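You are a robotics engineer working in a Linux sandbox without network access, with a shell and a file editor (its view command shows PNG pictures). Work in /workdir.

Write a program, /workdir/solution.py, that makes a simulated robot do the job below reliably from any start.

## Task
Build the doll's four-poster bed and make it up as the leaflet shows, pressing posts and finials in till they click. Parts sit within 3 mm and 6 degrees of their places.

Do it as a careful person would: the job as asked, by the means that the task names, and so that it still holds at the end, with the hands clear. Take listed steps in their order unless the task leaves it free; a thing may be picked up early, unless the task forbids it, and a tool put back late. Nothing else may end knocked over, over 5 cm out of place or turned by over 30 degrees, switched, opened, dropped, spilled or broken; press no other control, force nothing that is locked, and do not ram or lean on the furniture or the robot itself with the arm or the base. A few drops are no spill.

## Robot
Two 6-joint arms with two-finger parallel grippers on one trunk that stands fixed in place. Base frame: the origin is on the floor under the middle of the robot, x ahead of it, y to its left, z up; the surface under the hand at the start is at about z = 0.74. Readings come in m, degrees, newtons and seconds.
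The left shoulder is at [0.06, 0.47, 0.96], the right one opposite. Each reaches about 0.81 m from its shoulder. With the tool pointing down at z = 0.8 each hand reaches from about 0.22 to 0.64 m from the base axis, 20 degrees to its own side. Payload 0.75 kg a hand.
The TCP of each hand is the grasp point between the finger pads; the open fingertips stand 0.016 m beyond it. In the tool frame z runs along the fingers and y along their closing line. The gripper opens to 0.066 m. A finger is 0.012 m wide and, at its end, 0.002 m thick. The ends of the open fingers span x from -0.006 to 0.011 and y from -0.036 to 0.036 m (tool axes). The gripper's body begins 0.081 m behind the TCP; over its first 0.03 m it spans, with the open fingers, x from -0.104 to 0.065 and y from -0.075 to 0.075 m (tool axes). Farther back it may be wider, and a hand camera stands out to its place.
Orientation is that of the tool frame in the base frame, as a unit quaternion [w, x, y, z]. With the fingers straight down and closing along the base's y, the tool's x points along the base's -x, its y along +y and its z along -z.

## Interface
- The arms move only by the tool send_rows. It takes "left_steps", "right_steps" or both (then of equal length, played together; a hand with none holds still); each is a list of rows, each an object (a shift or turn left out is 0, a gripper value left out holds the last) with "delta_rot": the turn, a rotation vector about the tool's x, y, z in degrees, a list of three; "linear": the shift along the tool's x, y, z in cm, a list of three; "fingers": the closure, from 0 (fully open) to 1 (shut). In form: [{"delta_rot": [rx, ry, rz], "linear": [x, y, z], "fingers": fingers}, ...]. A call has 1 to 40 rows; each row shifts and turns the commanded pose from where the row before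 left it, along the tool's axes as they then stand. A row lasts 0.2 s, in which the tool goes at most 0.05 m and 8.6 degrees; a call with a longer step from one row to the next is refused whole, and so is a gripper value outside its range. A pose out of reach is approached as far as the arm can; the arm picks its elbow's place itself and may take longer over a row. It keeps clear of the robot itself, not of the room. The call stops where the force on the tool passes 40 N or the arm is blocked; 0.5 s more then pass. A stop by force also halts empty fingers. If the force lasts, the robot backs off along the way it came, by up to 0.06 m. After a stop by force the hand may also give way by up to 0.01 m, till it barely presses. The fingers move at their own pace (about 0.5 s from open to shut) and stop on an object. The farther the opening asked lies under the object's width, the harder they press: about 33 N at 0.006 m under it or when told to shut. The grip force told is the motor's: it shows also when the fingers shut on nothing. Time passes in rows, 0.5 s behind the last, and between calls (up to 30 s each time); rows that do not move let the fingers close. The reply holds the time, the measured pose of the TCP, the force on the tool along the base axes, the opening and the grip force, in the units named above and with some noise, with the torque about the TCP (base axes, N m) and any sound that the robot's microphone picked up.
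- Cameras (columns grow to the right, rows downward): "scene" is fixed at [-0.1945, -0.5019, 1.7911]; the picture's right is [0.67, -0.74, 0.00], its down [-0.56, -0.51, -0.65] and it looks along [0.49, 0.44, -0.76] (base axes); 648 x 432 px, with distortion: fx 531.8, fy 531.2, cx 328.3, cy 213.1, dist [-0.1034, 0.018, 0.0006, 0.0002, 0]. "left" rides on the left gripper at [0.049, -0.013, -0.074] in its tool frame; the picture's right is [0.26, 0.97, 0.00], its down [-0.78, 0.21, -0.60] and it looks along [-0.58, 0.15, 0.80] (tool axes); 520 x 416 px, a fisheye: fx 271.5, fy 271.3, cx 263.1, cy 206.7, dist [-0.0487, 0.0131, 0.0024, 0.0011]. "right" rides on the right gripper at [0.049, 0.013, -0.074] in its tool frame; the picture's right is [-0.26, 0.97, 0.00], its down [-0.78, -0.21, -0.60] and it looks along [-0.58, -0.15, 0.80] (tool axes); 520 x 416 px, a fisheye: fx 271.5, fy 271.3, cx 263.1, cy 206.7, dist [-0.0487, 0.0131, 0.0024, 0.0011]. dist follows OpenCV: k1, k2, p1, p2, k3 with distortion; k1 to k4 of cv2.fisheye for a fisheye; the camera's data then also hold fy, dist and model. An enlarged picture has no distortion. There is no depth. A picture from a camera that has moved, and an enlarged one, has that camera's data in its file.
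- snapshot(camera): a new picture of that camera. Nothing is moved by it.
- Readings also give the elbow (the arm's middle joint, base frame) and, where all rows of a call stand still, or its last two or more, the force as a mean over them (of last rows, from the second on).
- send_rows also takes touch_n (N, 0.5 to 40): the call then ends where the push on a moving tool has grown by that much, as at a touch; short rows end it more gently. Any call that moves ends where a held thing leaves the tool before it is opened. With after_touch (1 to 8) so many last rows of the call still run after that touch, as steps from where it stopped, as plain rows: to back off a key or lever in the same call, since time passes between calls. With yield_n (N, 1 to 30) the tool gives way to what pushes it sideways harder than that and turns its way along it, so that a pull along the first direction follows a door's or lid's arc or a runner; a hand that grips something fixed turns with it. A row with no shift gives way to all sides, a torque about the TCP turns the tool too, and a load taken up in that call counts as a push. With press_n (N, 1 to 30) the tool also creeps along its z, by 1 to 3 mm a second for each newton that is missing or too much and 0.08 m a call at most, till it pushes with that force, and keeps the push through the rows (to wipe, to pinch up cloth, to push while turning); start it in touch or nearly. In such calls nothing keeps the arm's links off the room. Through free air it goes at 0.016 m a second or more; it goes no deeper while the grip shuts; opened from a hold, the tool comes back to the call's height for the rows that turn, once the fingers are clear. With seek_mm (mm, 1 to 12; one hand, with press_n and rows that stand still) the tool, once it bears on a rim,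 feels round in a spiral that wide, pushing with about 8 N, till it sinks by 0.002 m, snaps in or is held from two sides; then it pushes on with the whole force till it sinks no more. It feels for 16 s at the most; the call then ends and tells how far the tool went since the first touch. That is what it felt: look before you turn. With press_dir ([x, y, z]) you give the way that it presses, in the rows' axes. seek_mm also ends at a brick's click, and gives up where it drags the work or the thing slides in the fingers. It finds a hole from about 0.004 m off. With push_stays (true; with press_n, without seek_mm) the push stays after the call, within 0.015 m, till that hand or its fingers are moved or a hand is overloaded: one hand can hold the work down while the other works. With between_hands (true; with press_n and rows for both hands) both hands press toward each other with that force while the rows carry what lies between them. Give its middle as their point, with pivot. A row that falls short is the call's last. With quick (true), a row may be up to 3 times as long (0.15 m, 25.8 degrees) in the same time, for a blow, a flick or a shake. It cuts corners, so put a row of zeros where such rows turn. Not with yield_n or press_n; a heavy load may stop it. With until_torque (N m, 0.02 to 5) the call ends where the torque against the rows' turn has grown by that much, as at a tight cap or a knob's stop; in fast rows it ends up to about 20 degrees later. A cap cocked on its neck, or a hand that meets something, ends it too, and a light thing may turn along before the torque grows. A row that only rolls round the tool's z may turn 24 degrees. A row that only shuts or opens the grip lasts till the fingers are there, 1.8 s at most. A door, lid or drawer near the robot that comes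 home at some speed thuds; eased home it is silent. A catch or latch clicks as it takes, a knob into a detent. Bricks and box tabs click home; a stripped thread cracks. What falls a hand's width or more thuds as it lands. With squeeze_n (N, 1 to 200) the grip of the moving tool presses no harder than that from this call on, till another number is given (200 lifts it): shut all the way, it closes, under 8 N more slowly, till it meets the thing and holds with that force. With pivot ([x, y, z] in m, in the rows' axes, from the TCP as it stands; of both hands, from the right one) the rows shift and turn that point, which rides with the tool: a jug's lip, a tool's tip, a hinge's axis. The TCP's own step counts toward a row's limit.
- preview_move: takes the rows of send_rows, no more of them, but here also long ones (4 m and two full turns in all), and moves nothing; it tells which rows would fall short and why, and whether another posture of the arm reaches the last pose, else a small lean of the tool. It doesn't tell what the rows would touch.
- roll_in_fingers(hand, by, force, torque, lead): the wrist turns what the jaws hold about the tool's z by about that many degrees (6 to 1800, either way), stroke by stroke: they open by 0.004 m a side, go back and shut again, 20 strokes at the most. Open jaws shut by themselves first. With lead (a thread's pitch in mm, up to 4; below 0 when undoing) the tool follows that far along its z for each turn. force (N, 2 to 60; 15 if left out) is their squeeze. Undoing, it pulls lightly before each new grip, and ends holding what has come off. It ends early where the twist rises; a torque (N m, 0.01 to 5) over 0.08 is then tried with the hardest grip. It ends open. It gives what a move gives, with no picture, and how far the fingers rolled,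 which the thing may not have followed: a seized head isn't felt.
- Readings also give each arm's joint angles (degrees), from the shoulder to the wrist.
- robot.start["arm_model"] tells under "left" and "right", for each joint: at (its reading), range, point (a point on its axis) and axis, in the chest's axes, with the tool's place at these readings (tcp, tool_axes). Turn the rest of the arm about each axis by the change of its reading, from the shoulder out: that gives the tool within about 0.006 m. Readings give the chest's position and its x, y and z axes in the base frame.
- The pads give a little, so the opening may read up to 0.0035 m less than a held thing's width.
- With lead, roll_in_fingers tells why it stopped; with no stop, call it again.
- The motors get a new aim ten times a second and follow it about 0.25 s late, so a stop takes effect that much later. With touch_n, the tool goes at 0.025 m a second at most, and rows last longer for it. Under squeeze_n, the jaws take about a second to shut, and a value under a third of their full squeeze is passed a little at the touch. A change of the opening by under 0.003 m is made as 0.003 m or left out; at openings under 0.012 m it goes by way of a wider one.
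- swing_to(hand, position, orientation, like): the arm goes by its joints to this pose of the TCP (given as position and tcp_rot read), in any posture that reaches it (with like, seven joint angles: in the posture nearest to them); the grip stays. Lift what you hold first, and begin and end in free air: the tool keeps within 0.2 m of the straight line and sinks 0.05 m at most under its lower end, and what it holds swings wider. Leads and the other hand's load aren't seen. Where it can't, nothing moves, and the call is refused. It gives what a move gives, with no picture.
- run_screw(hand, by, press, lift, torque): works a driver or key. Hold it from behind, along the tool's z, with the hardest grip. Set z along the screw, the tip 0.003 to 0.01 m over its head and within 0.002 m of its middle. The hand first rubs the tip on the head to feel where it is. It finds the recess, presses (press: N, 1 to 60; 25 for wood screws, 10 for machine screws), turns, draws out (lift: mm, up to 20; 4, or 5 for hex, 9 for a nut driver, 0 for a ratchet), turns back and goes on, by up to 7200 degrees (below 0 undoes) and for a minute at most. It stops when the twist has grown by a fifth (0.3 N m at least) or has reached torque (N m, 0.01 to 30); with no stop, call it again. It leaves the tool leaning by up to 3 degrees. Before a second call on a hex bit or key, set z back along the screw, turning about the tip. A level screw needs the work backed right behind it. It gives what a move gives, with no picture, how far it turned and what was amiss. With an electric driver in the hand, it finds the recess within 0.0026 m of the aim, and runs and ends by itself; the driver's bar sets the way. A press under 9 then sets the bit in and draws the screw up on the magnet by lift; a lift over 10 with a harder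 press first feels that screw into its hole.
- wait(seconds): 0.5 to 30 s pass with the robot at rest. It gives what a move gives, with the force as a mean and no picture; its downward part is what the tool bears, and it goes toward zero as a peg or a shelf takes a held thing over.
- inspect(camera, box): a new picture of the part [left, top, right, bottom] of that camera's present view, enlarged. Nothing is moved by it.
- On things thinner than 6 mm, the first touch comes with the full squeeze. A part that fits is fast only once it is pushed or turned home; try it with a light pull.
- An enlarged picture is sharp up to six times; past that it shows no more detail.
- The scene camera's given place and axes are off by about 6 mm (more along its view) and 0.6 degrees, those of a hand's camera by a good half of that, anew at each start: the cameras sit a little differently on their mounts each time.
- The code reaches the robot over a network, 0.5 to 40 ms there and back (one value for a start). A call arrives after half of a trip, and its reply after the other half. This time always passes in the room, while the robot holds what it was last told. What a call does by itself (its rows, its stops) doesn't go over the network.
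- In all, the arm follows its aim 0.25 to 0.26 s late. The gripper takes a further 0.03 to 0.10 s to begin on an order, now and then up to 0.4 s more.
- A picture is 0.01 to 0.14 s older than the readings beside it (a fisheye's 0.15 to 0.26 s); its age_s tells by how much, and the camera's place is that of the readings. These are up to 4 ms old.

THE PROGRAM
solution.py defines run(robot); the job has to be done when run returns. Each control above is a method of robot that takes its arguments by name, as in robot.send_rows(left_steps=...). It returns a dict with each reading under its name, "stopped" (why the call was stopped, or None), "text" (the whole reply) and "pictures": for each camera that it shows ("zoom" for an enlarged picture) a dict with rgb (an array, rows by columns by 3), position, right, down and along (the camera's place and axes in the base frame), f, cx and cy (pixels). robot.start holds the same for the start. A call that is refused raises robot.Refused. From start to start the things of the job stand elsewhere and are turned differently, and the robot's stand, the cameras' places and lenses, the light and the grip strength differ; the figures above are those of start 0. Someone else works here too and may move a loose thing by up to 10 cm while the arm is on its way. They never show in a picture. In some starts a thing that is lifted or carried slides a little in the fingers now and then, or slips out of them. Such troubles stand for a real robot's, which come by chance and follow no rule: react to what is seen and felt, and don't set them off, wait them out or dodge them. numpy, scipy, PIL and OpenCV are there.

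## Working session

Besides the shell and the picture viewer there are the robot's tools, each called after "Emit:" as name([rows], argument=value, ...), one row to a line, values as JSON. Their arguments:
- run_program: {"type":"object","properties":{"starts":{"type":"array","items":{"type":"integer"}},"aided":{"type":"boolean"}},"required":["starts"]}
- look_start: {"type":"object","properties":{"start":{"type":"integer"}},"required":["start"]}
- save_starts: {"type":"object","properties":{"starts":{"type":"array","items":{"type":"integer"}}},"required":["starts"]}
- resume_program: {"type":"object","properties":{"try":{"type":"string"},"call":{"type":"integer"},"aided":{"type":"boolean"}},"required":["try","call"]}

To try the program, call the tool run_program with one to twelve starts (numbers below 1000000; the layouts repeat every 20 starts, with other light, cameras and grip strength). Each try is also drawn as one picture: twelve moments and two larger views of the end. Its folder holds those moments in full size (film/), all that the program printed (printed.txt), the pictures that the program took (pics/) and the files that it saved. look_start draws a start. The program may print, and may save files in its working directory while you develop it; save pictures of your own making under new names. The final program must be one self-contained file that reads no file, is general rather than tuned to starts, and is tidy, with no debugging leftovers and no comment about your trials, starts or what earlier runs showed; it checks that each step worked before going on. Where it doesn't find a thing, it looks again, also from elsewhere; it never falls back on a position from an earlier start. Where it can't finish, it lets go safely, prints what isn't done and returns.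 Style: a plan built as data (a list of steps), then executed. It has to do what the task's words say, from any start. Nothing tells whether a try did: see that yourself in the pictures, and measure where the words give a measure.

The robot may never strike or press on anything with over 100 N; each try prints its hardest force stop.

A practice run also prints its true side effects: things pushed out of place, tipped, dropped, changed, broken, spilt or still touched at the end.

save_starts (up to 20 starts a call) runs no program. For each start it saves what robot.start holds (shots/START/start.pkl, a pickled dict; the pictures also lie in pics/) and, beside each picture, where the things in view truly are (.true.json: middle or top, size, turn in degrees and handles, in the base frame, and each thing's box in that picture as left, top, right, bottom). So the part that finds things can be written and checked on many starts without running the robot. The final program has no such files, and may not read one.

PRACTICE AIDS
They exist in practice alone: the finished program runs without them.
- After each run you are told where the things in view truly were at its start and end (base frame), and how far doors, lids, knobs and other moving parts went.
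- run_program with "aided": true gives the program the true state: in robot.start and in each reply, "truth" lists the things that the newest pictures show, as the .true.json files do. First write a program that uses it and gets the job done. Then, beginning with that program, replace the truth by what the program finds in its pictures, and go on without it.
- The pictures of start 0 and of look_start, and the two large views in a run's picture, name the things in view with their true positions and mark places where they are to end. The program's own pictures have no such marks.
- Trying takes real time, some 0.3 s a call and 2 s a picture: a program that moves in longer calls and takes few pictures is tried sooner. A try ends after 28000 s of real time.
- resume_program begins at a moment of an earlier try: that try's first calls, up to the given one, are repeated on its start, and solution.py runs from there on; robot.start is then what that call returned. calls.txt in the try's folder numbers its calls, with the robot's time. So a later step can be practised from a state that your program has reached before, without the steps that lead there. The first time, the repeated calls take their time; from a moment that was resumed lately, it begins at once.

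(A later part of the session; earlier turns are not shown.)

```bash
cd /workdir; cat src/g_find*
```

```text
# ---------------------------------------------------------------- finding things whose place is not known
CELL = 1.6 * MM
SPAN = np.array([way for way in itertools.product((-1, 0, 1), repeat=3) if np.abs(way).sum() == 2])
GROUNDS = ("mat", "table", "brink")
ROUGHLY, CLOSELY = (4, 3, 2, 1.2, 0.7, 0.4), (1.3, 0.7, 0.35, 0.2)


def edge_field(image):
    """Each edge's strength, pointing at twice its angle, so that its two ways agree."""
    dx, dy = (cv2.Sobel(image, cv2.CV_32F, *order, scale=1 / 8).reshape(*image.shape[:2], -1) for order in ((1, 0), (0, 1)))
    return np.stack([(dx * dx - dy * dy).sum(-1), (2 * dx * dy).sum(-1)], -1)


class Overhead:
    """A square of a picture, laid flat at the height of its centre; `ground` is what should show in it, where that counts."""

    def __init__(self, view, bodies, centre, half):
        self.eye, self.centre, self.cells = view.origin, centre, int(half / CELL)
        steps = np.arange(-self.cells, self.cells + 1) * CELL
        points = self.centre + np.stack([*np.meshgrid(steps, steps), np.zeros((len(steps),) * 2)], -1)
        view = view.reduced(1.5 * norm(self.centre - self.eye) / CELL / view.f[0])
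        pixels = view.project(points)
        self.tone = view.tone(pixels).astype(np.float32)
        rays = unit(points[::2, ::2] - self.eye).reshape(-1, 3)
        depth, material, _, _ = cast(bodies, self.eye, rays)
        above = self.eye[2] + depth * rays[:, 2] - centre[2]
        material[~((-35 * MM < above) & (above < 6 * MM) if centre[2] else np.isin(material, GROUNDS))] = ""
        self.ground = material.reshape(self.cells + 1, -1).repeat(2, 0).repeat(2, 1)[:-1, :-1]
        self.free = view.shows(pixels) & ndimage.binary_erosion(self.ground != "", border_value=1)
        field = edge_field(self.tone * np.float32([2, 1.5, 1]))
        self.edges = field / (norm(field) + 0.06 ** 2)[..., None]
        ripple = cv2.medianBlur(np.abs(self.tone[..., 2] - cv2.GaussianBlur(self.tone[..., 2], (0, 0), 1.2)), 5)
        self.striped = 1 - 1 / (1 + (ndimage.grey_opening(ripple, 9) / 0.012) ** 4)

    def looks_like(self, material):
        grain = {"ticking": self.striped, "linen": 1 - self.striped, "mat": 1 - self.striped, "table": 1 - self.striped}
        return likeness(self.tone, material) * grain.get(material, 1)

    def draw(self, solids, pose, reach, value):
        """A picture of this size round the middle, with each solid filled with its value."""
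        image = np.zeros((2 * reach + 1,) * 2, np.uint8)
        for solid in sorted(solids, key=lambda solid: apply(pose, solid.points)[:, 2].max()):
            points = apply(pose, solid.points)
            flat = self.eye + (points - self.eye) * ((self.eye - self.centre)[2] / (self.eye[2] - points[:, 2:]))
            cells = (flat - self.centre)[:, :2] / CELL + reach
            cv2.fillConvexPoly(image, cv2.convexHull((16 * cells).astype(np.int32)), value(solid), shift=4)
        return image

    def blank(self, body):
        self.free &= cv2.dilate(self.draw(body.solids, body.pose, self.cells, lambda solid: 1), np.ones((3, 3))) == 0

    def search(self, solids, rest, yaws, count):
        """The likeliest poses of these solids, lying as in `rest` and turned by any of the yaws, with their scores."""
        corners = apply(rest, np.concatenate([solid.points for solid in solids]))
        solids = [solid for solid in solids if solid.material not in ("hole", "band")]
        middle = (corners.min(0) + corners.max(0)) / 2

        def pose_at(spot, yaw):
            return frame(spot + (self.eye - spot) * middle[2] / (self.eye - spot)[2], turn(Z, yaw)) @ shifted(rest, -middle)

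        materials = sorted({solid.material for solid in solids})
        areas = {name: self.ground == name for name in set(self.ground[self.free])}
        ground = sum(area * self.looks_like("table" if name == "brink" else name) for name, area in areas.items())
        inner = sum(ndimage.binary_erosion(self.free & area, iterations=2) for area in areas.values())
        maps = [cv2.GaussianBlur((self.edges[..., k] * inner).astype(np.float32), (0, 0), 1.2) for k in (0, 1)]
        for material in materials:
            telling = self.free & ~ndimage.binary_dilation(self.ground == material)
            maps.append(((self.looks_like(material) - 0.5 * ground) * telling).astype(np.float32))
        reach, scores = int(1.2 * norm(corners - middle).max() / CELL) + 4, []
        for yaw in yaws:
            stencil = self.draw(solids, pose_at(self.centre, yaw), reach, lambda solid: materials.index(solid.material) + 1)
            shape = (stencil > 0).astype(np.float32)
            rim = cv2.dilate(shape, np.ones((7, 7))) - cv2.dilate(shape, np.ones((3, 3)))
            edges = edge_field(cv2.GaussianBlur(shape, (0, 0), 0.8))
            kernels = [1.5 * edges[..., k] / norm(edges).sum() for k in (0, 1)]
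            kernels += [(own / max(own.sum(), 1) - 0.6 * rim / rim.sum()) / len(materials)
                        for own in (stencil == k + 1 for k in range(len(materials)))]
            scores.append(sum(cv2.filter2D(a, -1, b.astype(np.float32), borderType=cv2.BORDER_CONSTANT)
                              for a, b in zip(maps, kernels)))
        best, turned_by = np.max(scores, 0), np.argmax(scores, 0)
        peaks = np.argwhere(best == ndimage.maximum_filter(best, max(reach // 2, 9)))
        peaks = peaks[np.argsort(-best[tuple(peaks.T)])[:count]]
        return [(best[i, j], pose_at(self.centre + CELL * np.array([j - self.cells, i - self.cells, 0]), yaws[turned_by[i, j]]))
                for i, j in peaks]


AWAY = frame([0, 0, -1])


class Part(Body):
    """A piece of the kit. `doubt` is the covariance of its local pose, `merit` how well it was last seen."""

    def __init__(self, kind, pose=AWAY, merit=0):
        super().__init__(SHAPES[kind], pose)
        self.kind, self.doubt, self.merit, self.placed = kind, spread(1, 1), merit, False
        self.home, self.trace, self.begun = pose, None, False
        self.corners = np.concatenate([solid.points for solid in self.solids])
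        self.middle = (self.corners.min(0) + self.corners.max(0)) / 2

    def lose(self):
        """Give up the part's pose, and keep only the spot on the board over which it was."""
        self.trace = self.centre * [1, 1, 0]
        self.local, self.merit = AWAY, 0

    @property
    def centre(self):
        return apply(self.pose, self.middle)

    @property
    def marks(self):
        """A dozen points that span the part."""
        return apply(self.pose, self.corners[np.unique((self.corners @ SPAN.T).argmax(0))])

    @property
    def carried(self):
        return self.parent is not None and not self.placed

    def unsure(self, mm, degrees):
        """A covariance for the part's pose, from how far it may be shifted, and turned about its middle or the grip."""
        pivot = PADS - self.local[:3, 3] if self.carried else self.local[:3, :3] @ self.middle
        lever = np.eye(6)
        lever[:3, 3:] = np.cross(np.eye(3), pivot)
        return lever @ spread(mm, degrees) @ lever.T


def colour_match(view, bodies, part):
    """How well the picture's colours fit the part where it should show, and on how many points."""
    pixels = view.project(apply(part.pose, part.corners))
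    grid = np.stack(np.meshgrid(*np.linspace(pixels.min(0), pixels.max(0), 24).T), -1).reshape(-1, 2)
    grid = grid[view.shows(grid)]
    if not len(grid):
        return 0, 0
    _, material, _, owner = cast(bodies + view.blinds, view.origin, view.rays(grid))
    tone, own = view.tone(grid[None])[0], owner == bodies.index(part)
    return sum(likeness(tone[own & (material == name)], name).sum() for name in set(material[own])), own.sum()


def merit(views, bodies, part, counts):
    """From 0 to 1: how well the pictures bear out that the part is there."""
    hits, total = counts[part]
    match, points = np.sum([colour_match(view, bodies, part) for view in views], 0)
    return hits / (total + 3) * (0.5 + 0.5 * match / (points + 1))


def best_fit(views, bodies, part, starts, reaches):
    """Fit a part from each of several (pose, spread in mm, spread in degrees, weight); leave it at the best, and give its merit.

    It counts against a pose if the part is sunk in the ground, or hangs in the air with no hand on it.
    """
    others, results = [body for body in bodies if body is not part], []
    bodies, supports = [*others, part], Obstacles(others)
    for part.local, mm, degrees, weight in starts:
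        doubts, counts = fit(views, bodies, [part], {part: part.unsure(mm, degrees)}, reaches)
        weight /= 1 + max(-GROUND.clearance([part], 0) - 2 * MM, 0) / (6 * MM)
        if not part.carried and supports.clear([Body(part.solids, shifted(part.pose, -7 * MM * Z))], -0.7 * MM):
            weight /= 2
        results.append((weight * merit(views, bodies, part, counts), part.local, doubts[part]))
    best, part.local, part.doubt = max(results, key=lambda result: result[0])
    return best


def tipped(part, pose, degrees):
    """The pose, and four more that are tipped about the part's middle."""
    middle = apply(pose, part.middle)
    return [frame(middle, turn(axis, degrees)) @ shifted(pose, -middle) for axis in (0 * X, X, -X, Y, -Y)]


def ways_to_lie(part, pose, eye):
    """Starts for fitting a part that was seen about here: on the mat, on the table, leaning between them, or on the bed."""
    middle, starts = apply(pose, part.middle), []
    axis = (np.abs(middle[:2]) - BOARD_HALF).argmax()
    outward, beyond = np.sign(middle) * np.eye(3)[axis], abs(middle[axis]) - BOARD_HALF[axis]
    lowered = (middle - eye) / (eye - middle)[2] * -TABLE_Z * MM
    for yaw in (0, 180) if KINDS[part.kind].lopsided else (0,):
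        start = frame(middle, turn(Z, yaw)) @ shifted(pose, -middle)
        extent = np.ptp(apply(start, part.corners) @ outward)
        if middle[2] > FLOOR_Z * MM:
            starts += [(pose, 5, 10, 0.9) for pose in tipped(part, start, 14)]
        if beyond < 15 * MM:
            starts.append((shifted(start, -max(beyond, 0) * outward), (5, 5, 0.3), (0.5, 0.5, 12), 1))
        if beyond + lowered @ outward > extent / 2 - 10 * MM:
            starts.append((shifted(start, lowered), (5, 5, 0.3), (0.5, 0.5, 12), 1))
        if -7 * MM < beyond < extent / 2 + 7 * MM:
            for tilt in np.degrees(np.array([1, 2]) * -TABLE_Z * MM / extent):
                leaning = frame(middle + 0.4 * lowered, turn(np.cross(Z, outward), min(tilt, 45))) @ shifted(start, -middle)
                starts.append((leaning, (5, 5, 2), 8, 0.95))
    return starts


def detect(view, overhead, bodies, kind, count):
    """Up to so many parts of this kind that a picture shows, the likeliest first."""
    yaws = range(0, KINDS[kind].yaw_period, KINDS[kind].yaw_step)
    seen = [entry for rest in KINDS[kind].rests for entry in overhead.search(SHAPES[kind], rest, yaws, count + 1)]
    found = []
    for score, pose in sorted(seen, key=lambda entry: -entry[0])[:count + 1]:
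        if score > 0.6:
            part = Part(kind)
            part.merit = score * best_fit([view], bodies, part, ways_to_lie(part, pose, view.origin), (1.5, 1, 0.6, 0.35))
            found.append(part)
    return sorted((part for part in found if part.merit > 0.3), key=lambda part: -part.merit)[:count]
```

```bash
cd /workdir; cat src/h_room*
```

```text
# ---------------------------------------------------------------- the two arms among the things
PARKED = np.radians([0, -25, 115, 0, 80, 0])
UPPER_PICTURE, FINGER_PICTURE = (90, 0, 430, 250), (120, 90, 400, 330)


def travelled(hand, path):
    """How far the hand has gone at each point of a path of joint angles; turning counts too."""
    poses = np.array([tool_pose(hand, q) for q in path])
    steps = norm(np.diff(poses[:, :3, 3], axis=0)) + 0.09 * norm(np.diff(poses[:, :3, :3], axis=0).reshape(-1, 9))
    return np.r_[0, np.cumsum(steps)]


def paced(hand, corners, pace):
    """Joint angles along a path, each with its distance from the start and the end; pace gives the step from these."""
    fine = np.concatenate([np.linspace(a, b, 12) for a, b in zip(corners, corners[1:])])
    along, at, stops = travelled(hand, fine), 0, []
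    while at < along[-1]:
        at = min(at + pace(at, along[-1] - at), along[-1])
        stops.append((np.array([np.interp(at, along, joint) for joint in fine.T]), at, along[-1] - at))
    return stops


def raised(hand, q, height):
    """Joint angles that hold the hand higher, and a little nearer to the shoulder."""
    T = tool_pose(hand, q)
    lifted = joints_for(hand, shifted(T, height * (Z - 0.2 * unit(T[:3, 3] - SHOULDERS[hand]))))
    if slack(lifted) > 0 and np.abs(lifted - q).max() < 0.8:
        return lifted
    return np.clip(q + height * np.array([0, -2.3, 1, 0, 1, 0]), *LIMITS.T)


def mount_from(shots, hand):
    """Fit a camera's pose on the hand to (picture, opening) of the fingers; gives the share of their edges found, and the pose."""
    results = []
    for shift in sorted(5 * MM * np.array(list(itertools.product(range(-2, 3), range(-1, 2), range(-2, 3)))), key=norm):
        camera, doubt, shares = Body(local=shifted(camera_mount(hand), shift)), spread(5, 0.35), []
        for view, opening in shots:
            view = copy.copy(view)
            view.camera = camera
            tips, roots = ([Body(FINGERS[side][k:k + 1], frame(side * opening / 2 * Y)) for side in SIDES] for k in (0, 1))
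            doubts, counts = fit([view], [Body(palm_solids(hand)), *tips, *roots], tips, {camera: doubt}, ROUGHLY)
            doubt = doubts[camera] + spread(0.2, 0.01)
            hits, total = np.sum(list(counts.values()), 0)
            shares.append(hits / (total + 3))
        results.append((min(shares), camera.local))
        if min(shares) > 0.68:
            break
    return max(results, key=lambda result: result[0])


class Room:
    def __init__(self, robot):
        self.robot, self.parts = robot, []
        self.board, self.surround, self.bed = Body(board_solids()), Body(surround_solids()), Part("bed", np.eye(4))
        self.deck = robot_solids()
        self.bed.doubt = self.bed.unsure((0.2, 0.2, 0.02), (0.01, 0.01, 0.05))
        self.arms = [Arm(robot, hand) for hand in HANDS]
        self.arms[0].other, self.arms[1].other = self.arms[::-1]

    def things(self, *without):
        """All that stands or lies about."""
        return [self.board, self.surround, Body(self.deck, self.arms[0].offsets.foot()), self.bed,
                *(part for part in self.parts if not part.carried and part not in without)]

    def obstacles(self, part):
        """All that rises from the ground, but for this part."""
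        return Obstacles([Body(self.board.solids[2:] + self.surround.solids[2:]), *self.things(part)[2:]])

    def bodies(self):
        return [self.board, self.surround, self.bed, *self.parts, *self.arms[0].bodies, *self.arms[1].bodies]

    # ------------------------------------------------ moving
    def route(self, arm, goal):
        """Corners of a way to the goal that keeps clear of everything, the more so the farther from its ends."""
        tests = [(Obstacles(self.things()), 16 * MM), (Obstacles(arm.other.figure(arm.other.q)), 35 * MM)]
        ends = [[obstacles.clearance(arm.figure(q), most) - 1.5 * MM for q in (arm.q, goal)] for obstacles, most in tests]
        if ends[1][1] < 15 * MM or ends[0][0] < -5 * MM:
            return None
        heights = sorted(itertools.product((0, 0.04, 0.08, 0.14, 0.22), repeat=2), key=sum)
        for (share, growth), (up, down) in itertools.product([(1, 0.15), (0.6, 0.04)], heights):
            corners = [arm.q, raised(arm.hand, arm.q, up), raised(arm.hand, goal, down), goal]
            stops = paced(arm.hand, corners, lambda gone, left: np.clip(0.5 * min(gone, left), 6 * MM, 22 * MM))
            if all(obstacles.clear(figure, share * min(most, first + growth * gone, last + growth * left))
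                   for q, gone, left in sorted(stops, key=lambda stop: min(stop[1:])) for figure in [arm.figure(q)]
                   for (obstacles, most), (first, last) in zip(tests, ends)):
                return corners
        return None

    def park(self, arm):
        """Take an arm out of the way if it can be; tells whether it has moved."""
        corners = np.abs(arm.q - PARKED).max() > 0.1 and self.route(arm, PARKED)
        if corners:
            self.drive(arm, corners)
        return bool(corners)

    def clearings(self, arm, alone=False):
        """Chances to find a way: as things stand, and after the other arm, if it is free, and this one have been parked."""
        yield
        for mover in [arm] if alone or arm.other.held else [arm.other, arm, arm.other]:
            if self.park(mover):
                yield

    def travel(self, arm, goal, then=()):
        """Take an arm to these joint angles; the other makes room for that, and for the postures that follow."""
        arm.goal = goal
        for _ in self.clearings(arm):
            other = Obstacles(arm.other.figure(arm.other.q))
            corners = all(other.clear(arm.figure(q), 25 * MM) for q in then) and self.route(arm, goal)
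            if corners:
                return self.drive(arm, corners)
        raise Trouble(f"the {arm.hand} arm has no free way")

    def drive(self, arm, corners):
        stops = paced(arm.hand, corners, lambda gone, left: np.clip(0.5 * min(gone + 0.01, left), 8 * MM, 46 * MM))
        arm.goal = corners[-1]
        arm.follow([q for q, _, _ in stops] or corners[-1:])

    def vantages(self, arm, point, distance, steep, marks=(), across=None, bearing=None):
        """Joint angles from which the arm's camera sees a point over its fingers, about so many degrees downward, best first.

        The marks should not be hidden; the sight should cross the direction `across`, and head along `bearing`.
        """
        sight = arm.camera.local[:3, :3] @ turn(X, 22) @ Z
        level = unit(np.cross(sight, X))
        to_tool = np.c_[sight, level, np.cross(sight, level)].T
        options = np.array(list(itertools.product(range(-180, 180, 15), steep + np.array([0, -10, 10, -20, -32]),
                                                  (0, -30, 30, -60, 60), distance * np.array([1, 1.2, 1.5]))))
        looks = Rotation.from_euler("ZYX", options[:, :3], degrees=True).as_matrix()
        eyes = point - options[:, 3:] * looks[:, :, 0]
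        poses = np.tile(np.eye(4), (len(options), 1, 1))
        poses[:, :3, :3] = looks @ to_tool
        poses[:, :3, 3] = eyes - poses[:, :3, :3] @ arm.camera.local[:3, 3]
        q = arm.offsets.rough_joints(poses)
        cost = np.abs(options[:, 1] - steep) / 25 + 2 * (options[:, 3] / distance - 1) + 0.15 * norm(q - arm.q)
        cost += 0.15 * np.abs(q[:, 3]) + 0.1 * np.abs(q[:, 5]) + arm.reluctance(q)
        if across is not None:
            cost += 2.5 * (unit(looks[:, :, 0] * [1, 1, 0]) @ unit(across * [1, 1, 0])) ** 2
        if bearing is not None:
            cost += 1 - looks[:, :, 0] @ bearing
        usable = np.flatnonzero((slack(q) > 5) & (options[:, 1] > 12))
        hiders = [body for body in self.bodies() if not body.rides_on(arm.tool)]
        things, other = Obstacles(self.things()), Obstacles(arm.other.figure(arm.other.q))
        queue, hidden, given = [(cost[i], False, i) for i in usable], {}, []
        heapq.heapify(queue)
        while queue:
            total, final, i = heapq.heappop(queue)
            if not final:
                key = tuple(eyes[i].round(4))
                if len(marks) and key not in hidden:
                    hidden[key] = (cast(hiders, eyes[i], unit(marks - eyes[i]))[0] < norm(marks - eyes[i]) - 12 * MM).mean()
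                heapq.heappush(queue, (total + 5 * hidden.get(key, 0), True, i))
            elif all(np.abs(q[i] - q[j]).max() > 0.5 for j in given):
                joints = arm.offsets.joints(poses[i])
                figure = arm.figure(joints)
                if slack(joints) > 2 and things.clear(figure, 25 * MM) and other.clear(figure, 35 * MM):
                    given.append(i)
                    yield joints

    def aim_camera(self, arm, point, distance, steep, alone=False, **wishes):
        for _ in self.clearings(arm, alone):
            for goal in itertools.islice(self.vantages(arm, point, distance, steep, **wishes), 5):
                corners = self.route(arm, goal)
                if corners:
                    return self.drive(arm, corners)
        raise Trouble(f"the {arm.hand} camera cannot be brought to look there")

    # ------------------------------------------------ looking
    def take(self, arm, view):
        """Find the mat's tone in a new picture."""
        view.balance(self.bodies(), arm.mat_tone)
        if view.mat is None:
            raise Trouble(f"the {arm.hand} camera does not see the board")
        return view

    def locate(self, views, parts=(), reaches=CLOSELY):
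        """Refine the poses of the bed, these parts and the arms whose cameras took the views; gives the counts of edges.

        Parts that lie loosely in their places help, but are not trusted to be just there.
        """
        parts, placed = [self.bed, *parts], [part for part in self.parts if part.placed]
        arms = [arm for arm in self.arms if any(view.camera is arm.camera for view in views) or arm.held in parts]
        fitted = [self.board, *placed, *parts]
        if len(arms) > 1:
            fitted += [tip for arm in arms for tip in arm.tips]
        loose = {part: part.local for part in placed if part.kind not in (*ROUND, "canopy")}
        unknowns = {**{arm.tool: arm.doubt() for arm in arms}, **{part: part.doubt for part in parts},
                    **{part: part.unsure(0.8, 1.5) for part in loose}}
        doubts, counts = fit(views, self.bodies(), fitted, unknowns, reaches)
        for arm in arms:
            arm.learn(doubts[arm.tool])
        for part in parts:
            part.doubt = doubts[part]
        for part in loose:
            part.local = loose[part]
        self.shove(0.15)
        return counts

    def shove(self, mm):
        """Allow for the bed having slid by about so much."""
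        self.bed.doubt = self.bed.doubt + self.bed.unsure((mm, mm, 0), (0, 0, 0.4 * mm))

    def look(self, arms, points, part, reaches=CLOSELY, others=()):
        """Take a close-up of these points from each of the arms, and refine what it shows; gives the part's merit.

        Where the part shows poorly, it is also tried in the other poses.
        """
        arms[0].call(self.robot.wait, seconds=0.5)
        views = [arm.close_up(points) for arm in arms]
        counts = self.locate([self.take(arm, view) for arm, view in zip(arms, views)], [part], reaches)
        seen = merit(views, self.bodies(), part, counts)
        if len(others) and seen < 0.6 * part.merit:
            starts = [(part.local, 0.5, 1, 1), *((pose, 3, 6, 0.8) for pose in others)]
            seen = best_fit([view.held_still() for view in views], self.bodies(), part, starts, ROUGHLY[1:])
        return seen

    def overview(self, arm):
        """Take a wide picture, and find from it where the arm stands."""
        view = self.take(arm, arm.picture(UPPER_PICTURE))
        self.locate([view], reaches=ROUGHLY[1:])
        return view

    def close_in(self, arm, marks, steep, **wishes):
        """Bring the arm's camera to see these points from near by."""
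        centre = marks.mean(0)
        self.aim_camera(arm, centre, 0.16 + 0.7 * norm(marks - centre).max(), steep, marks=marks, **wishes)
        self.overview(arm)

    def arm_for(self, point):
        return min(self.arms, key=lambda arm: norm(apply(arm.offsets.base, SHOULDERS[arm.hand]) - point))

    def scan(self, point, parts, levels=(0,), phantoms=(), **wishes):
        """Look round a point for these parts, lying at these heights; each find replaces the one that it is, or the least sure one."""
        arm = self.arm_for(point)
        self.park(arm.other)
        self.aim_camera(arm, point, 0.3, 75, **wishes)
        if arm.opening < 0.9 * FULL_OPENING:
            arm.grip(FULL_OPENING)
        view, bodies = self.overview(arm), [body for body in self.bodies() if body not in parts]
        for level in levels:
            overhead = Overhead(view, bodies, np.r_[point[:2], level], 0.17)
            for phantom in phantoms:
                overhead.blank(phantom)
            for kind in dict.fromkeys(part.kind for part in parts):
                wanted = [part for part in parts if part.kind == kind]
                for found in detect(view, overhead, bodies, kind, len(wanted)):
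                    part = min(wanted, key=lambda part: (norm(part.centre - found.centre) > 12 * MM, part.merit))
                    if found.merit > part.merit:
                        part.local, part.doubt, part.merit = found.local, found.doubt, found.merit
                        wanted.remove(part)
                    if found.merit > 0.45:
                        overhead.blank(found)

    def find_board(self, arm):
        """Look for the bed on its plate, and set the arm's idea of the board by it."""
        for x, y in [(0.55, 0), (0.55, 0.15 * arm.side), (0.42, 0)]:
            arm.offsets.base = frame([-x, -y, -0.75])
            arm.update()
            self.aim_camera(arm, np.zeros(3), 0.38, 70)
            view = arm.picture()
            view.balance([self.board, self.bed])
            if view.mat is None:
                continue
            arm.mat_tone = view.mat
            overhead = Overhead(view, [self.surround, *arm.bodies], np.zeros(3), 0.27)
            overhead.ground[:] = "mat"
            (score, pose), = overhead.search(self.bed.solids, np.eye(4), range(-18, 19, 4), 1)
            arm.offsets.base = inv(pose) @ arm.offsets.base
            arm.update()
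            counts = fit([view], self.bodies(), [self.board, self.bed], {arm.tool: arm.doubt()}, ROUGHLY)[1]
            hits, total = np.sum(list(counts.values()), 0)
            if hits > max(100, 0.35 * total):
                return view
        raise Trouble("the board is not to be seen")

    def calibrate(self, arm):
        """Learn how the camera sits on the hand, from the fingers at two openings, and where the hand is."""
        self.find_board(arm)
        seen, shots = arm.camera.pose, []
        for opening in (FULL_OPENING, 0.012):
            arm.grip(opening)
            shots.append((self.take(arm, arm.picture(FINGER_PICTURE)), arm.opening))
        arm.grip(FULL_OPENING)
        share, mount = mount_from(shots, arm.hand)
        note("calibrated", arm.hand, float(share), fmt(gap(camera_mount(arm.hand), mount)))
        if share < 0.4:
            raise Trouble(f"the {arm.hand} camera does not make out the fingers")
        arm.camera.local, arm.tool.local = mount, seen @ inv(mount)
        arm.learn(spread(1.5, 0.25))
```

```bash
cd /workdir; cat src/i_plan*
```

```text
# ---------------------------------------------------------------- choosing grips and postures
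Grips = collections.namedtuple("Grips", "poses widths costs fits")


def pinches(anchors, closing, width, tilts, depth=None, floor=None, leans=(0,), cost=0.0):
    """Grips at these points of a part (mm), closing along that axis and tilted from straight down about it.

    The fingertips reach `depth` past the point, or down to the height `floor`.
    """
    for anchor, tilt, lean, flip in itertools.product(anchors, tilts, leans, SIDES):
        R = turn(closing, tilt) @ np.c_[np.cross(flip * closing, -Z), flip * closing, -Z] @ turn(X, lean)
        drop = 5 * abs(R[2, 0]) + width / 2 * abs(R[2, 1])
        past = depth if floor is None else min((anchor[2] - floor - drop) / -R[2, 2], 10)
        yield frame((anchor + past * R[:, 2]) * MM - R @ TIP, R), width * MM, cost + abs(lean) / 6 + abs(tilt) / 300


def lying(rest, grips):
    """Grips that were given for a part as it lies in this pose, in the part's own frame."""
    return [(inv(rest) @ pose, width, cost) for pose, width, cost in grips]


def grip_choices(kind):
    flat, steep = range(-50, 51, 10), range(-75, 76, 15)
    if kind == "trundle":
        for a in SIDES:
            yield from pinches([(x, 47.75 * a, 11) for x in (-5, 8, 20)], Y, 2.9, flat, floor=4)
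        yield from pinches([(-37.3, 0, 9.3)], Y, 10, range(-60, 51, 10), floor=2)
    elif kind in PANEL_HOLDERS:
        top = SHAPES[kind][0].points[:, 2].max() / MM
        yield from pinches([(0, 0, top - 9)], X, 4, steep, depth=5)
        yield from pinches([(0, y, top - 12) for y in (-14, 14)], X, 4, steep, depth=4, cost=0.3)
        yield from pinches([(0, y, top - 10) for y in (-21, 21)], X, 4, [-75, -65, -55, 55, 65, 75], depth=3, cost=1.2)
        yield from lying(ON_ITS_FACE, pinches([(top - 13, 0, 2)], Y, 53.6, range(-60, 61, 10), floor=0.4, cost=1.5))
    elif kind == "mattress":
        for y in (0, -15, 15, -30, 30):
            yield from pinches([(0, y, 12)], X, 56, flat, floor=7, leans=(0, -5, 5), cost=abs(y) / 40)
        yield from pinches([(0, y, 9) for y in (-25, 0, 25)], X, 56, flat[1::2], floor=2, leans=(-9, 9), cost=0.5)
    elif kind == "quilt":
        for y in (0, -12, 12, -24, 24):
            yield from pinches([(0, y, 4.5)], X, 56, flat, floor=0.8, cost=abs(y) / 40)
    elif kind == "pillow":
        yield from pinches([(0, 0, 6)], X, 44, range(-60, 61, 10), floor=1.2, leans=(0, -5, 5))
        for a in SIDES:
            yield from pinches([(0, 0, 6)], turn(Z, 22 * a) @ X, 45.7, range(-60, 61, 10), floor=1.2, leans=(0, -5, 5), cost=0.7)
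        yield from pinches([(x, 0, 6) for x in (0, -8, 8)], Y, 26, range(-60, 61, 10), floor=1.2, leans=(0, -8, 8))
    elif kind == "canopy":
        yield from pinches([(x, 0, 10) for x in (-12, 0, 12)], Y, 5.8, range(-60, 61, 10), floor=2)
        for a in SIDES:
            yield from pinches([(36 * a, y, 10) for y in (-45, -20, 20, 45)], X, 3.8, flat, floor=2, cost=0.8)
            yield from pinches([(x, 68 * a, 10) for x in (-10, 10)], Y, 3.8, flat, floor=2, cost=1.2)
    elif kind == "post":
        for depth, cost in ((8, 0), (3, 0.6)):
            yield from pinches([(0, 0, z) for z in (88, 74)], Y, 10, range(-50, -101, -10), depth, cost=cost)
        for x, width in ((33, 11.8), (50, 11.6), (73, 10.5)):
            yield from lying(ON_ITS_SIDE, pinches([(x, 0, 6)], Y, width, flat[::2], floor=1.5, cost=1))
    else:
        for depth in (5, 3.5, 2, 1):
            yield from pinches([(0, 0, 17.5)], Y, 11.8, range(-20, -101, -10), depth, cost=(5 - depth) / 4)
        for x, closing, width, cost in ((17, Y, 11.8, 0.8), (8.5, Y, 10.8, 1.4), (1.2, Y, 6, 2), (13.1, X, 26.3, 1.6)):
            yield from lying(ON_ITS_SIDE, pinches([(x, 0, 6)], closing, width, range(-45, 46, 15), floor=1.5, cost=cost))
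        yield from lying(ON_ITS_SIDE, pinches([(17, 0, 6)], Y, 11.8, range(-30, 31, 15), floor=1.5, leans=(-14, 14)))


@functools.cache
def grips_for(kind):
    poses, widths, costs = map(np.array, zip(*grip_choices(kind)))
    part = Obstacles([Body(SHAPES[kind])])

    @functools.cache
    def fits(number):
        """Whether the hand keeps off the part itself, but for the pads."""
        figure = hand_figure("left", poses[number], widths[number] + 4 * MM)
        return part.clear(figure[:2], 0.6 * MM) and part.clear(figure[2:], 5 * MM)

    return Grips(poses, widths, costs, fits)


def stances(poses, width, costs):
    """Poses of the hand on a part that are known to fit it."""
    return Grips(np.array(poses), np.full(len(poses), width), np.array(costs, float), lambda number: True)


def alike(kind, pose):
    """The poses that a part cannot be told from, as far as they matter for gripping it."""
    spins = KINDS[kind].spins
    if kind in ROUND and abs(pose[2, 2]) > 0.9:
        spins = range(0, 360, 15)
    elif kind in ROUND:
        spins = np.degrees(np.arctan2(-pose[2, 1], -pose[2, 0])) + np.array(spins)
    return [pose @ frame(R=turn(Z, spin)) for spin in spins]


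def posture_cost(q):
    """How awkward these joint angles are; infinite where they leave no room for corrections."""
    room = np.degrees(np.minimum(q - LIMITS[:, 0], LIMITS[:, 1] - q))
    cost = (np.maximum(1 - room / 22, 0) ** 2).sum(-1) * 2.5 + 0.15 * np.abs(q[..., 3]) + 0.04 * np.abs(q[..., 5])
    return np.where(slack(q) > 4, cost + 0.5 * np.maximum(8 - slack(q), 0), np.inf)


class Stations:
    """The hand's poses for each pose of a part and each grip, with their costs; these are checked only on demand."""

    def __init__(self, room, arm, part, poses, costs, grips):
        self.arm, self.poses, self.widths = arm, np.array(poses), grips.widths
        self.tools = self.poses[:, None] @ grips.poses
        q = arm.offsets.rough_joints(self.tools) - arm.offsets.joint_errors(arm.q)
        self.cost = np.reshape(costs, (-1, 1)) + posture_cost(q) + arm.reluctance(q) + np.maximum(-self.tools[..., 2, 0] - 0.2, 0)
        palm = np.concatenate([solid.points for solid in palm_solids(arm.hand)])
        self.cost[(self.tools[..., 2, :3] @ palm.T).min(-1) + self.tools[..., 2, 3] < TABLE_Z * MM] = np.inf
        self.checked = np.zeros(self.cost.shape, bool)
        self.others = room.obstacles(part)

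    def check(self, i, n):
        self.checked[i, n] = True
        self.cost[i, n] += crowding(self.arm, self.tools[i, n], self.widths[n], self.others)


def room_to_open(arm, T, width, others):
    """How wide the fingers can open at this pose, on a part of this width: the more the better; None if not at all."""
    for margin, spare in np.array([(11, 2), (8, 1.5), (6, 1), (4.5, 0.5)]) * MM:
        opening = min(width + margin, FULL_OPENING) if width else 0
        fingers = hand_figure(arm.hand, T, opening)[:2]
        if GROUND.clear(fingers, 0.2 * MM) and others.clear(fingers, spare):
            return opening
    return None


def crowding(arm, T, width, others):
    """A cost for how near the hand, shut on the part or open, comes to things at this pose and on its ways there and away."""
    wide = room_to_open(arm, T, width, others)
    if wide is None or not GROUND.clear([Body(palm_solids(arm.hand), T)], 4 * MM):
        return np.inf
    least = 6 * MM
    for shift, opening in [(0 * Z, wide), (0 * Z, width), (0.025 * Z, width), (-0.018 * T[:3, 2], wide), (-STAND_OFF * T[:3, 2], wide)]:
        q = arm.offsets.joints(shifted(T, shift))
        figure = hand_figure(arm.hand, shifted(T, shift), opening)
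        least = others.clearance(figure[:2], least, 0.5 * MM)
        if least < 0.5 * MM or slack(q) < 1:
            return np.inf
        least = others.clearance(figure[2:] + arm.limbs(q), least + 3 * MM, 3.5 * MM) - 3 * MM
    tight = max(1 - (wide - width) / (10 * MM), 0) if width else 0
    return np.inf if least < 0.5 * MM else 1.2 * (1 - least / (6 * MM)) ** 2 + 2 * tight


STAND_OFF = 35 * MM
Transfer = collections.namedtuple("Transfer", "cost arm width start take goal leave")


def cheapest(pairs, grips, limit=np.inf):
    """The best way to carry a part between the stations of one of these pairs, if it costs under the limit."""
    usable = grips.costs.copy()
    for _ in range(1500):
        totals = np.array([usable + a.cost.min(0) + b.cost.min(0) for a, b in pairs])
        k, n = np.unravel_index(totals.argmin(), totals.shape)
        if not totals[k, n] < limit:
            break
        (a, b), (i, j) = pairs[k], (stations.cost[:, n].argmin() for stations in pairs[k])
        if not grips.fits(n):
            usable[n] = np.inf
        elif not b.checked[j, n]:
            b.check(j, n)
        elif not a.checked[i, n]:
            a.check(i, n)
        else:
            return Transfer(totals[k, n], a.arm, grips.widths[n], a.poses[i], a.tools[i, n], b.poses[j], b.tools[j, n])
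    return None


def transfer(room, part, starts, goals, limit=np.inf):
    """The best way to carry a part from one of these (pose, cost) to one of those."""
    grips = grips_for(part.kind)
    pairs = [[Stations(room, arm, part, *zip(*ends), grips) for ends in (starts, goals)] for arm in room.arms]
    return cheapest(pairs, grips, limit)


def station(room, arms, part, goals, grips):
    """The best way for one of these arms to stand on a part in one of these (pose, cost)."""
    way = cheapest([2 * [Stations(room, arm, part, *zip(*goals), grips)] for arm in arms], grips._replace(costs=2 * grips.costs))
    return way and way._replace(cost=way.cost / 2)


def leaving(room, arm, goals):
    """The best of these (pose, cost) in which an arm can leave its part, as it holds it now."""
    return station(room, [arm], arm.held, goals, stances([inv(arm.held.local)], arm.opening, [0]))


def lay_bys(room, part):
    """Poses on the bare mat, clear of everything, where a part can be put down to take it anew."""
    rest, others, found = KINDS[part.kind].rests[0], room.obstacles(part), []
    for x, y in itertools.product(np.arange(-0.12, 0.13, 0.04), np.arange(-0.32, 0.33, 0.04)):
        for yaw in range(0, 360, 30):
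            pose = frame([x, y, 0], turn(Z, yaw)) @ shifted(rest, -apply(rest, part.middle) * [1, 1, 0])
            corners = apply(pose, part.corners)
            low, high = corners.min(0), corners.max(0)
            apart = (np.abs(others.centres - (low + high) / 2) - others.halves - (high - low) / 2)[:, :2].max(1).min()
            if apart > 10 * MM and (np.abs(corners[:, :2]) < BOARD_HALF - 15 * MM).all():
                found.append((pose, max(1 - apart / (30 * MM), 0)))
    return found


def cheapest_each(room, part, poses, others):
    """For each of many poses, roughly what it costs to carry a part between there and one of the others."""
    grips = grips_for(part.kind)
    return np.min([(Stations(room, arm, part, poses, np.zeros(len(poses)), grips).cost + grips.costs
                    + Stations(room, arm, part, *zip(*others), grips).cost.min(0)).min(1) for arm in room.arms], 0)


def plan(room, part, goals):
    """How to take a part, if at all, and whether that is for one of the goals (pose, cost) or for a lay-by on the way."""
    starts = [(pose, 0) for pose in alike(part.kind, part.pose)]
    direct = transfer(room, part, starts, goals)
    if direct and direct.cost < 4:
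        return direct, True
    poses, costs = map(np.array, zip(*lay_bys(room, part)))
    costs = costs + cheapest_each(room, part, poses, starts)
    for _ in range(8):
        onward = transfer(room, part, list(zip(poses, costs)), goals, direct.cost if direct else np.inf)
        if onward is None:
            break
        first = transfer(room, part, starts, [(pose, 0) for pose in alike(part.kind, onward.start)])
        if first:
            return first, False
        costs[norm((poses - onward.start).reshape(len(poses), -1)) < 0.07] = np.inf
    return direct, True


def fingertip_stances(grips, opening, height):
    """The hand's poses, each moved along x till what is under this height of it just touches the plane x = 0."""
    poses = []
    for pose in grips:
        tips = np.concatenate([apply(finger.pose, finger.solids[0].wire) for finger in hand_figure("left", pose, opening)[:2]])
        poses.append(shifted(pose, -tips[tips[:, 2] < height, 0].max() * X))
    return poses


def pushes(part):
    """Pushes at the side of a lying part: the frames in which each begins and ends, and the poses that the part goes through.

    A part that lies on the table can also be pushed from above the board.
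    """
    floor, radius = part.marks[:, 2].min(), norm((part.marks - part.centre)[:, :2]).max()
    for yaw, offset in itertools.product(range(0, 360, 15), np.linspace(-0.7, 0.7, 9)):
        R = turn(Z, yaw)
        origin = part.centre + R @ [-radius - MM, offset * radius, 0]
        (depth,), _, (normal,), _ = cast([part], origin, R.T[:1])
        if normal @ R[:, 0] < -0.9:
            touch, step, poses = origin + depth * R[:, 0], 10 * MM * R[:, 0], [part.pose]
            touch[2] = max(floor, -MM) if (np.abs(touch - step)[:2] < BOARD_HALF + 3 * MM).all() else floor
            start = frame(touch - 0.8 * step, R)
            for _ in range(5):
                lever = (touch - apply(poses[-1], part.middle)) * [1, 1, 0]
                swing = np.degrees(np.cross(lever, step)[2] / (lever @ lever + (0.55 * radius) ** 2))
                poses, touch = [*poses, frame(touch + step, turn(Z, swing)) @ shifted(poses[-1], -touch)], touch + step
                yield start, frame(touch, R), poses


def stays_level(part, pose):
    """Whether a part that is pushed to this pose keeps to the mat, or to the table if it lies there."""
    before, after = part.centre[:2], apply(pose, part.middle)[:2]
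    if (np.abs(before) < BOARD_HALF).all() or part.centre[2] > -MM:
        return (np.abs(after) < np.maximum(BOARD_HALF - 0.02, np.abs(before))).all()
    return after[0] > min(before[0], -0.15) - 2 * MM and GROUND.clear([Body(part.solids, shifted(pose, 3 * MM * Z))], 0)


def nudging(room, part, needed):
    """A push that makes an awkward part easy to take, and the pose that it leads to; None where none helps."""
    grips, others = grips_for(part.kind), room.obstacles(part)

    def taking(pose):
        way = station(room, room.arms, part, [(like, 0) for like in alike(part.kind, pose)], grips)
        return way.cost if way else np.inf

    limit = 4 if needed else min(taking(part.pose) - 1.5, 4)
    if limit < 3 or part.centre[2] > 12 * MM:
        return None
    hands = [frame(R=turn(Z, yaw)) @ pose for yaw in range(-90, 91, 30)
             for pose, _, _ in pinches([(0, 0, 5)], Y, 0, range(-45, 1, 15), floor=1.5)]
    tips = stances(fingertip_stances(hands, 0, np.ptp(part.marks[:, 2])), 0, np.zeros(len(hands)))
    options, least = list(pushes(part)), others.clearance([part], 3 * MM) - MM
    ends = [alike(part.kind, poses[-1])[0] for _, _, poses in options]
    costs = np.min([(Stations(room, arm, part, ends, 0, grips).cost + grips.costs).min(1) for arm in room.arms], 0)
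    for k in np.argsort(costs + [0.15 * len(poses) for _, _, poses in options])[:300]:
        start, end, poses = options[k]
        if costs[k] < limit and stays_level(part, poses[-1]) and all(others.clear([Body(part.solids, pose)], least) for pose in poses[1:]):
            way = cheapest([[Stations(room, arm, part, [pose], 0, tips) for pose in (start, end)] for arm in room.arms], tips, 5)
            if way and taking(poses[-1]) < limit:
                return way, poses[-1]
    return None
```

```bash
cd /workdir; cat src/j_work*
```

```text
# ---------------------------------------------------------------- taking and leaving parts
TILES = [np.array([x, y * side, 0]) for side in (1, -1) for x, y in [(0.09, 0.12), (-0.1, 0.1), (-0.1, 0.32), (0.09, 0.32)]]
LEVELS = np.array([0, FLOOR_Z, 46, 64]) * MM  # the mat, the plate, the bed's frame, the bedding
LOOSE = ("trundle", "canopy", "quilt", "mattress", "pillow", "finial", "finial", "finial", "finial")
SOFT, GENTLY, FIRMLY = ("mattress", "quilt", "pillow"), 6, 200
# Within these leeways a part needs only to be pushed home.
LEEWAYS = {"trundle": ((80, 8, 4), 8), "post": ((9, 9, 12), 8), "finial": ((4, 4, 7), 12)}
# A slot, or the rails, keep these parts near enough to their places once they are down in them.
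CONFINED = {"headboard": ((3, 5, 3.5), 8), "footboard": ((3, 5, 3.5), 8), "mattress": ((4.5, 4.5, 2.8), 7)}
ATTEMPTS = 10
SURE, PLAIN, SEEN, LIKELY, GLIMPSED = 0.85, 0.6, 0.35, 0.25, 0.15


def at(x, y, z, yaw=0):
    return frame(np.array([x, y, z]) * MM, turn(Z, yaw))


def levelled(part):
    """The part's pose, laid as it would rest on the mat."""
    rest = KINDS[part.kind].rests[0]
    axis = 0 if abs(rest[2, 2]) > 0.5 else 2
    yaw = np.degrees(np.arctan2(part.pose[1, axis], part.pose[0, axis]))
    return frame(part.centre * [1, 1, 0], turn(Z, yaw)) @ shifted(rest, -apply(rest, part.middle) * [1, 1, 0])


def apart(part, A, B):
    """How far two poses of a part lie apart, in mm and degrees; a round one's turn about its axis does not count."""
    turned_by = angle(A[:3, 2], B[:3, 2]) if part.kind in ROUND else np.degrees(norm(gap(A, B)[3:]))
    return norm(apply(A, part.middle) - apply(B, part.middle)) / MM, turned_by


def endings(kind, place):
    """The poses in which a part may be let go, with their costs.

    The trundle is left with its nose just under the bed; a soft part may still lean on its near edge,
    and the mattress hangs a little above the deck, as the fingers must keep over the rails.
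    """
    if kind == "trundle":
        return [(shifted(place, -56 * MM * place[:3, 0]), 0)]
    if kind not in SOFT:
        return [(pose, 0) for pose in alike(kind, place)]
    edge, poses = apply(place, SHAPES[kind][0].points[:, 0].min() * X), []
    for pose, tilt in itertools.product(alike(kind, place), range(0, 29 if kind == "mattress" else 21, 4)):
        lift = 2.5 + tilt / 6 if kind == "mattress" else 1
        poses.append((frame(edge + lift * MM * Z, turn(place[:3, 1], -tilt)) @ shifted(pose, -edge), tilt / 10))
    return poses


class Hands(Room):
    setbacks = 0

    def persist(self, action, *arguments, attempts=ATTEMPTS):
        """Carry out an action, going at it anew after each trouble; tells whether it is done."""
        for arm in self.arms:
            arm.shunned, arm.clicked = [], False
        for self.setbacks in range(attempts):
            try:
                action(*arguments)
                return True
            except Trouble as trouble:
                print(f"Trouble: {trouble}.")
                note("TROUBLE", str(trouble))
                for arm in self.arms:
                    arm.shunned += [] if arm.goal is None else [arm.goal]
                self.shove(1.5)
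                self.withdraw()
        return False

    def survey(self):
        """Get to know the arms and the cameras, and look over the whole board; tells whether both arms can work."""
        loose = [Part(kind) for kind in LOOSE]
        self.parts = [*(Part("post", at(x, y, 0), 1) for x, y in POST_HOLDERS),
                      *(Part(kind, at(x, y, 0), 1) for kind, (x, y) in PANEL_HOLDERS.items()), *loose]
        if not all(self.persist(arm.follow, [PARKED]) for arm in self.arms):
            return False
        for arm in self.arms:
            if not self.persist(self.calibrate, arm):
                return False
            for tile in TILES:
                if tile[1] * arm.side > 0:
                    self.persist(self.scan, tile, [part for part in loose if part.merit < SURE], attempts=2)
            self.persist(self.park, arm)
        return True

    def examine(self, part):
        """Look at a part that lies or stands free, from two sides, and find just how it lies; tells whether it is there."""
        arm, centre, marks, views = self.arm_for(part.centre), part.centre, part.marks, []
        for _ in range(2):
            self.close_in(arm, marks, 48, across=centre - views[0].origin if views else None)
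            views.append(self.take(arm, arm.close_up(marks, 25)).held_still(arm.bodies))
        lying = ways_to_lie(part, levelled(part), part.centre + Z) if centre[2] < 12 * MM else []
        likely = [(part.pose, (3, 3, 1), 3, 0.9 if lying else 1), *lying]
        further = likely + [(pose, 4, 8, 0.85) for pose in tipped(part, part.pose, 12)[1:]]
        shifts = 6 * MM * np.array([0 * X, X, -X, Y, -Y])
        for starts in (likely, [(shifted(pose, shift), *rest) for pose, *rest in further for shift in shifts]):
            part.merit = best_fit(views, self.things(), part, starts, (2, 1.2, 0.6, 0.3))
            if part.merit > PLAIN:
                break
        part.local = shifted(part.local, max(-GROUND.clearance([part], 0), 0) * Z)
        part.doubt = part.doubt + part.unsure(0.7, 0.5)
        note("examined", float(part.merit), part)
        return part.merit > SEEN

    def find(self, part, place):
        """Make sure of a part: where it was last seen, else round there, else all over the board and from other sides."""
        if part.merit:
            if self.examine(part):
                return
            part.lose()
        for pose in (part.home, self.bed.pose @ place) if part.trace is not None else ():
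            if norm((apply(pose, part.middle) - part.trace)[:2]) < 15 * MM:
                part.local = pose
                if self.examine(part):
                    return
        spots = [*TILES, BED_X * MM * X]
        if part.trace is not None:
            spots = [part.trace, *sorted(spots, key=lambda spot: norm(spot - part.trace))]
        phantoms = []
        for bearing, spot in itertools.product((None, Y, -Y), spots):
            part.local, part.merit = AWAY, 0
            self.scan(spot, [part], LEVELS if norm(spot - self.bed.centre) < 0.2 else LEVELS[:1], phantoms, bearing=bearing)
            if part.merit:
                if self.examine(part):
                    return
                phantoms.append(Part(part.kind, part.pose))
        part.local, part.merit = AWAY, 0
        raise Trouble(f"the {part.kind} is nowhere to be seen")

    def take_up(self, part, way):
        arm, grip = way.arm, inv(way.start) @ way.take
        part.local = part.home = way.start
        arm.grip(room_to_open(arm, way.take, way.width, self.obstacles(part)))
        self.travel(arm, arm.offsets.joints(way.take @ frame(-STAND_OFF * Z)), [arm.offsets.joints(way.take)])
        around = apply(way.take, PADS) + 0.03 * np.r_[np.eye(3), -np.eye(3)]
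        for back, marks in ((14 * MM, np.r_[around, part.marks]), (0, around)):
            seen = self.look([arm], marks, part)
            note("seen", seen, part)
            if seen < (LIKELY if back and not self.setbacks else GLIMPSED):
                raise Trouble(f"the {part.kind} is not where it was")
            arm.move(part.pose @ grip @ frame(-back * Z))
        miss = arm.settle(part.pose @ grip, TIP, 0.02, 1.0 * MM, tries=3)
        arm.grip(0, GENTLY if part.kind in SOFT else FIRMLY)
        note("gripped", miss, arm.opening, way.width)
        if not max(way.width - 5 * MM, 0.3 * way.width) < arm.opening < way.width + 3 * MM:
            raise Trouble(f"the {part.kind} is not in the fingers")
        part.local, part.parent = inv(arm.pose) @ part.pose, arm.tool
        part.local = shifted(part.local, -apply(part.local @ grip, PADS)[1] * Y)
        arm.held, arm.hold, arm.hold_opening, arm.clicked = part, part.local, arm.opening, False
        arm.move(shifted(arm.pose, 25 * MM * Z), free=False)
        self.look_in_hand([arm], part.marks)

    def look_in_hand(self, arms, marks):
        """See how the part lies in the first arm's fingers, where it may have slid."""
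        arm, part = arms[0], arms[0].held
        part.doubt = part.unsure((1.5, 0.4, 1.5), (3, 6, 1.5))
        slides = [frame(PADS + slide, turn(Y, degrees)) @ shifted(part.local, -PADS)
                  for slide in 6 * MM * np.array([0 * X, X, -X, Z]) for degrees in (0, -14, 14, -30, 30)]
        seen = self.look(arms, marks, part, ROUGHLY[1:], slides)
        note("in hand", seen, part, self.bed)
        if seen < GLIMPSED:
            part.local = arm.hold
            raise Trouble(f"the {part.kind} does not show in the fingers")
        off, turned_by = apart(part, arm.hold, part.local)
        if off > 5 or turned_by > 8:
            arm.hold = part.local
            raise Trouble(f"the {part.kind} has slid in the fingers")

    def hover(self, arm, pose, then):
        """Carry the held part to this pose, on its way to that one."""
        tool = inv(arm.held.local)
        self.travel(arm, arm.offsets.joints(pose @ tool), [arm.offsets.joints(then @ tool)])

    def bring(self, arm, pose, step=4 * MM):
        """Move the held part straight to this pose; it may touch things on the way."""
        arm.move(pose @ inv(arm.held.local), step, free=False)
        note("brought", fmt(gap(pose, arm.held.pose)), force(arm))

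    def watch(self, arm, marks, beside):
        """Bring the other arm's camera to see these points, from another side than the camera of the arm `beside` does."""
        self.close_in(arm.other, marks, 35, across=marks.mean(0) - beside.camera.pose[:3, 3], alone=True)

    def let_go(self, arm):
        """Open the fingers and draw them back."""
        opening = arm.opening + 6 * MM
        if arm.held:
            part = arm.release()
            part.doubt = part.unsure(2, 3)
            opening = room_to_open(arm, shifted(arm.pose, MM * Z), arm.opening, self.obstacles(part)) or opening
        arm.grip(opening)
        arm.move(arm.pose @ frame(-STAND_OFF * Z), free=False)

    def nudge(self, part, way, outcome):
        """Push a part along the mat with the shut fingertips."""
        arm = way.arm
        arm.grip(0)
        self.travel(arm, arm.offsets.joints(way.take @ frame(-STAND_OFF * Z)), [arm.offsets.joints(way.leave)])
        if self.look([arm], part.marks, part) < GLIMPSED:
            raise Trouble(f"the {part.kind} is not where it was")
        arm.move(way.take)
        arm.settle(way.take, TIP, 0.01, 1.0 * MM, tries=2)
        arm.move(way.leave, 3 * MM, free=False)
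        part.local = outcome
        part.lose()
        arm.move(shifted(way.leave, 0.02 * Z - 4 * MM * way.goal[:3, 0]) @ frame(-STAND_OFF * Z), free=False)

    def set_down(self, arm, pose):
        self.hover(arm, shifted(pose, 15 * MM * Z), pose)
        with contextlib.suppress(Trouble):
            self.look_in_hand([arm], arm.held.marks)
        if arm.held:
            self.bring(arm, shifted(pose, -0.5 * MM * Z))
            self.let_go(arm)

    def put_aside(self, arm):
        """Lay the held part on the bare mat, as flat as the present grip allows."""
        part, goals = arm.held, []
        for (pose, cost), tilt in itertools.product(lay_bys(self, part), range(-75, 76, 15)):
            middle = apply(pose, part.middle)
            pose = frame(middle, turn(pose[:3, 1], tilt)) @ shifted(pose, -middle)
            pose = shifted(pose, -apply(pose, part.corners)[:, 2].min() * Z)
            goals += [(pose @ frame(R=turn(Z, spin)), cost + abs(tilt) / 15) for spin in KINDS[part.kind].spins]
        way = leaving(self, arm, goals)
        if way is None:
            raise Trouble(f"there is no room to put the {part.kind} down")
        self.set_down(arm, way.goal)
        if part.merit:
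            part.lose()

    def sits(self, part, place, leeway=None):
        """Whether a part lies at its place on the bed, within a leeway along the three axes (mm) and of turn (degrees).

        If none is given, it is a narrow one that widens with each setback, towards what the leaflet allows.
        """
        goal = self.bed.pose @ self.nearest(part, place)
        near = min(2 + 0.3 * self.setbacks, 2.9)
        mm, degrees = leeway or CONFINED.get(part.kind, ((near, near, 3.5), 2 * near))
        return norm((part.centre - apply(goal, part.middle)) / mm) < MM and apart(part, goal, part.pose)[1] < degrees

    def nearest(self, part, place):
        """Of the ways in which a part can lie at its place, the one that it is turned least from."""
        return min(alike(part.kind, place), key=lambda pose: apart(part, self.bed.pose @ pose, part.pose)[1])

    def fetch(self, part, place):
        """Take up a part so that it can go to this place on the bed, unless it is there already.

        Gives the arm, and the pose on the bed in which that is to let it go.
        """
        for arm in self.arms:
            if arm.held:
                way = self.setbacks % 3 and leaving(self, arm, endings(part.kind, self.bed.pose @ place))
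                if way:
                    return arm, inv(self.bed.pose) @ way.goal
                self.put_aside(arm)
        for _ in range(4):
            self.find(part, place)
            if self.sits(part, place, LEEWAYS.get(part.kind)):
                return None
            way, final = plan(self, part, endings(part.kind, self.bed.pose @ place))
            push = nudging(self, part, way is None)
            if push:
                note("nudge", push[0].arm.hand, float(push[0].cost), fmt(gap(part.pose, push[1])), fmt(gap(push[0].take, push[0].leave)))
                self.nudge(part, *push)
                continue
            if way is None:
                raise Trouble(f"no grip brings the {part.kind} to its place")
            note("plan", way.arm.hand, float(way.cost), final, round(angle(way.take[:3, 2], -Z)), round(angle(way.leave[:3, 2], -Z)))
            ending = inv(self.bed.pose) @ way.goal
            self.take_up(part, way)
            if final:
                return way.arm, ending
            self.set_down(way.arm, way.goal)
        raise Trouble(f"the {part.kind} cannot be taken the right way")

    def withdraw(self):
        """Get the hands off whatever they may touch; a part that is home or cannot be lifted is let go."""
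        for arm in self.arms:
            with contextlib.suppress(Trouble):
                if not Obstacles(self.things()).clear(arm.figure(arm.q), 6 * MM):
                    arm.relax()
                    above = shifted(arm.pose, 20 * MM * Z)
                    if arm.held and not arm.clicked and slack(arm.offsets.joints(above)) > -3:
                        arm.move(above, free=False)
                    else:
                        self.let_go(arm)
```

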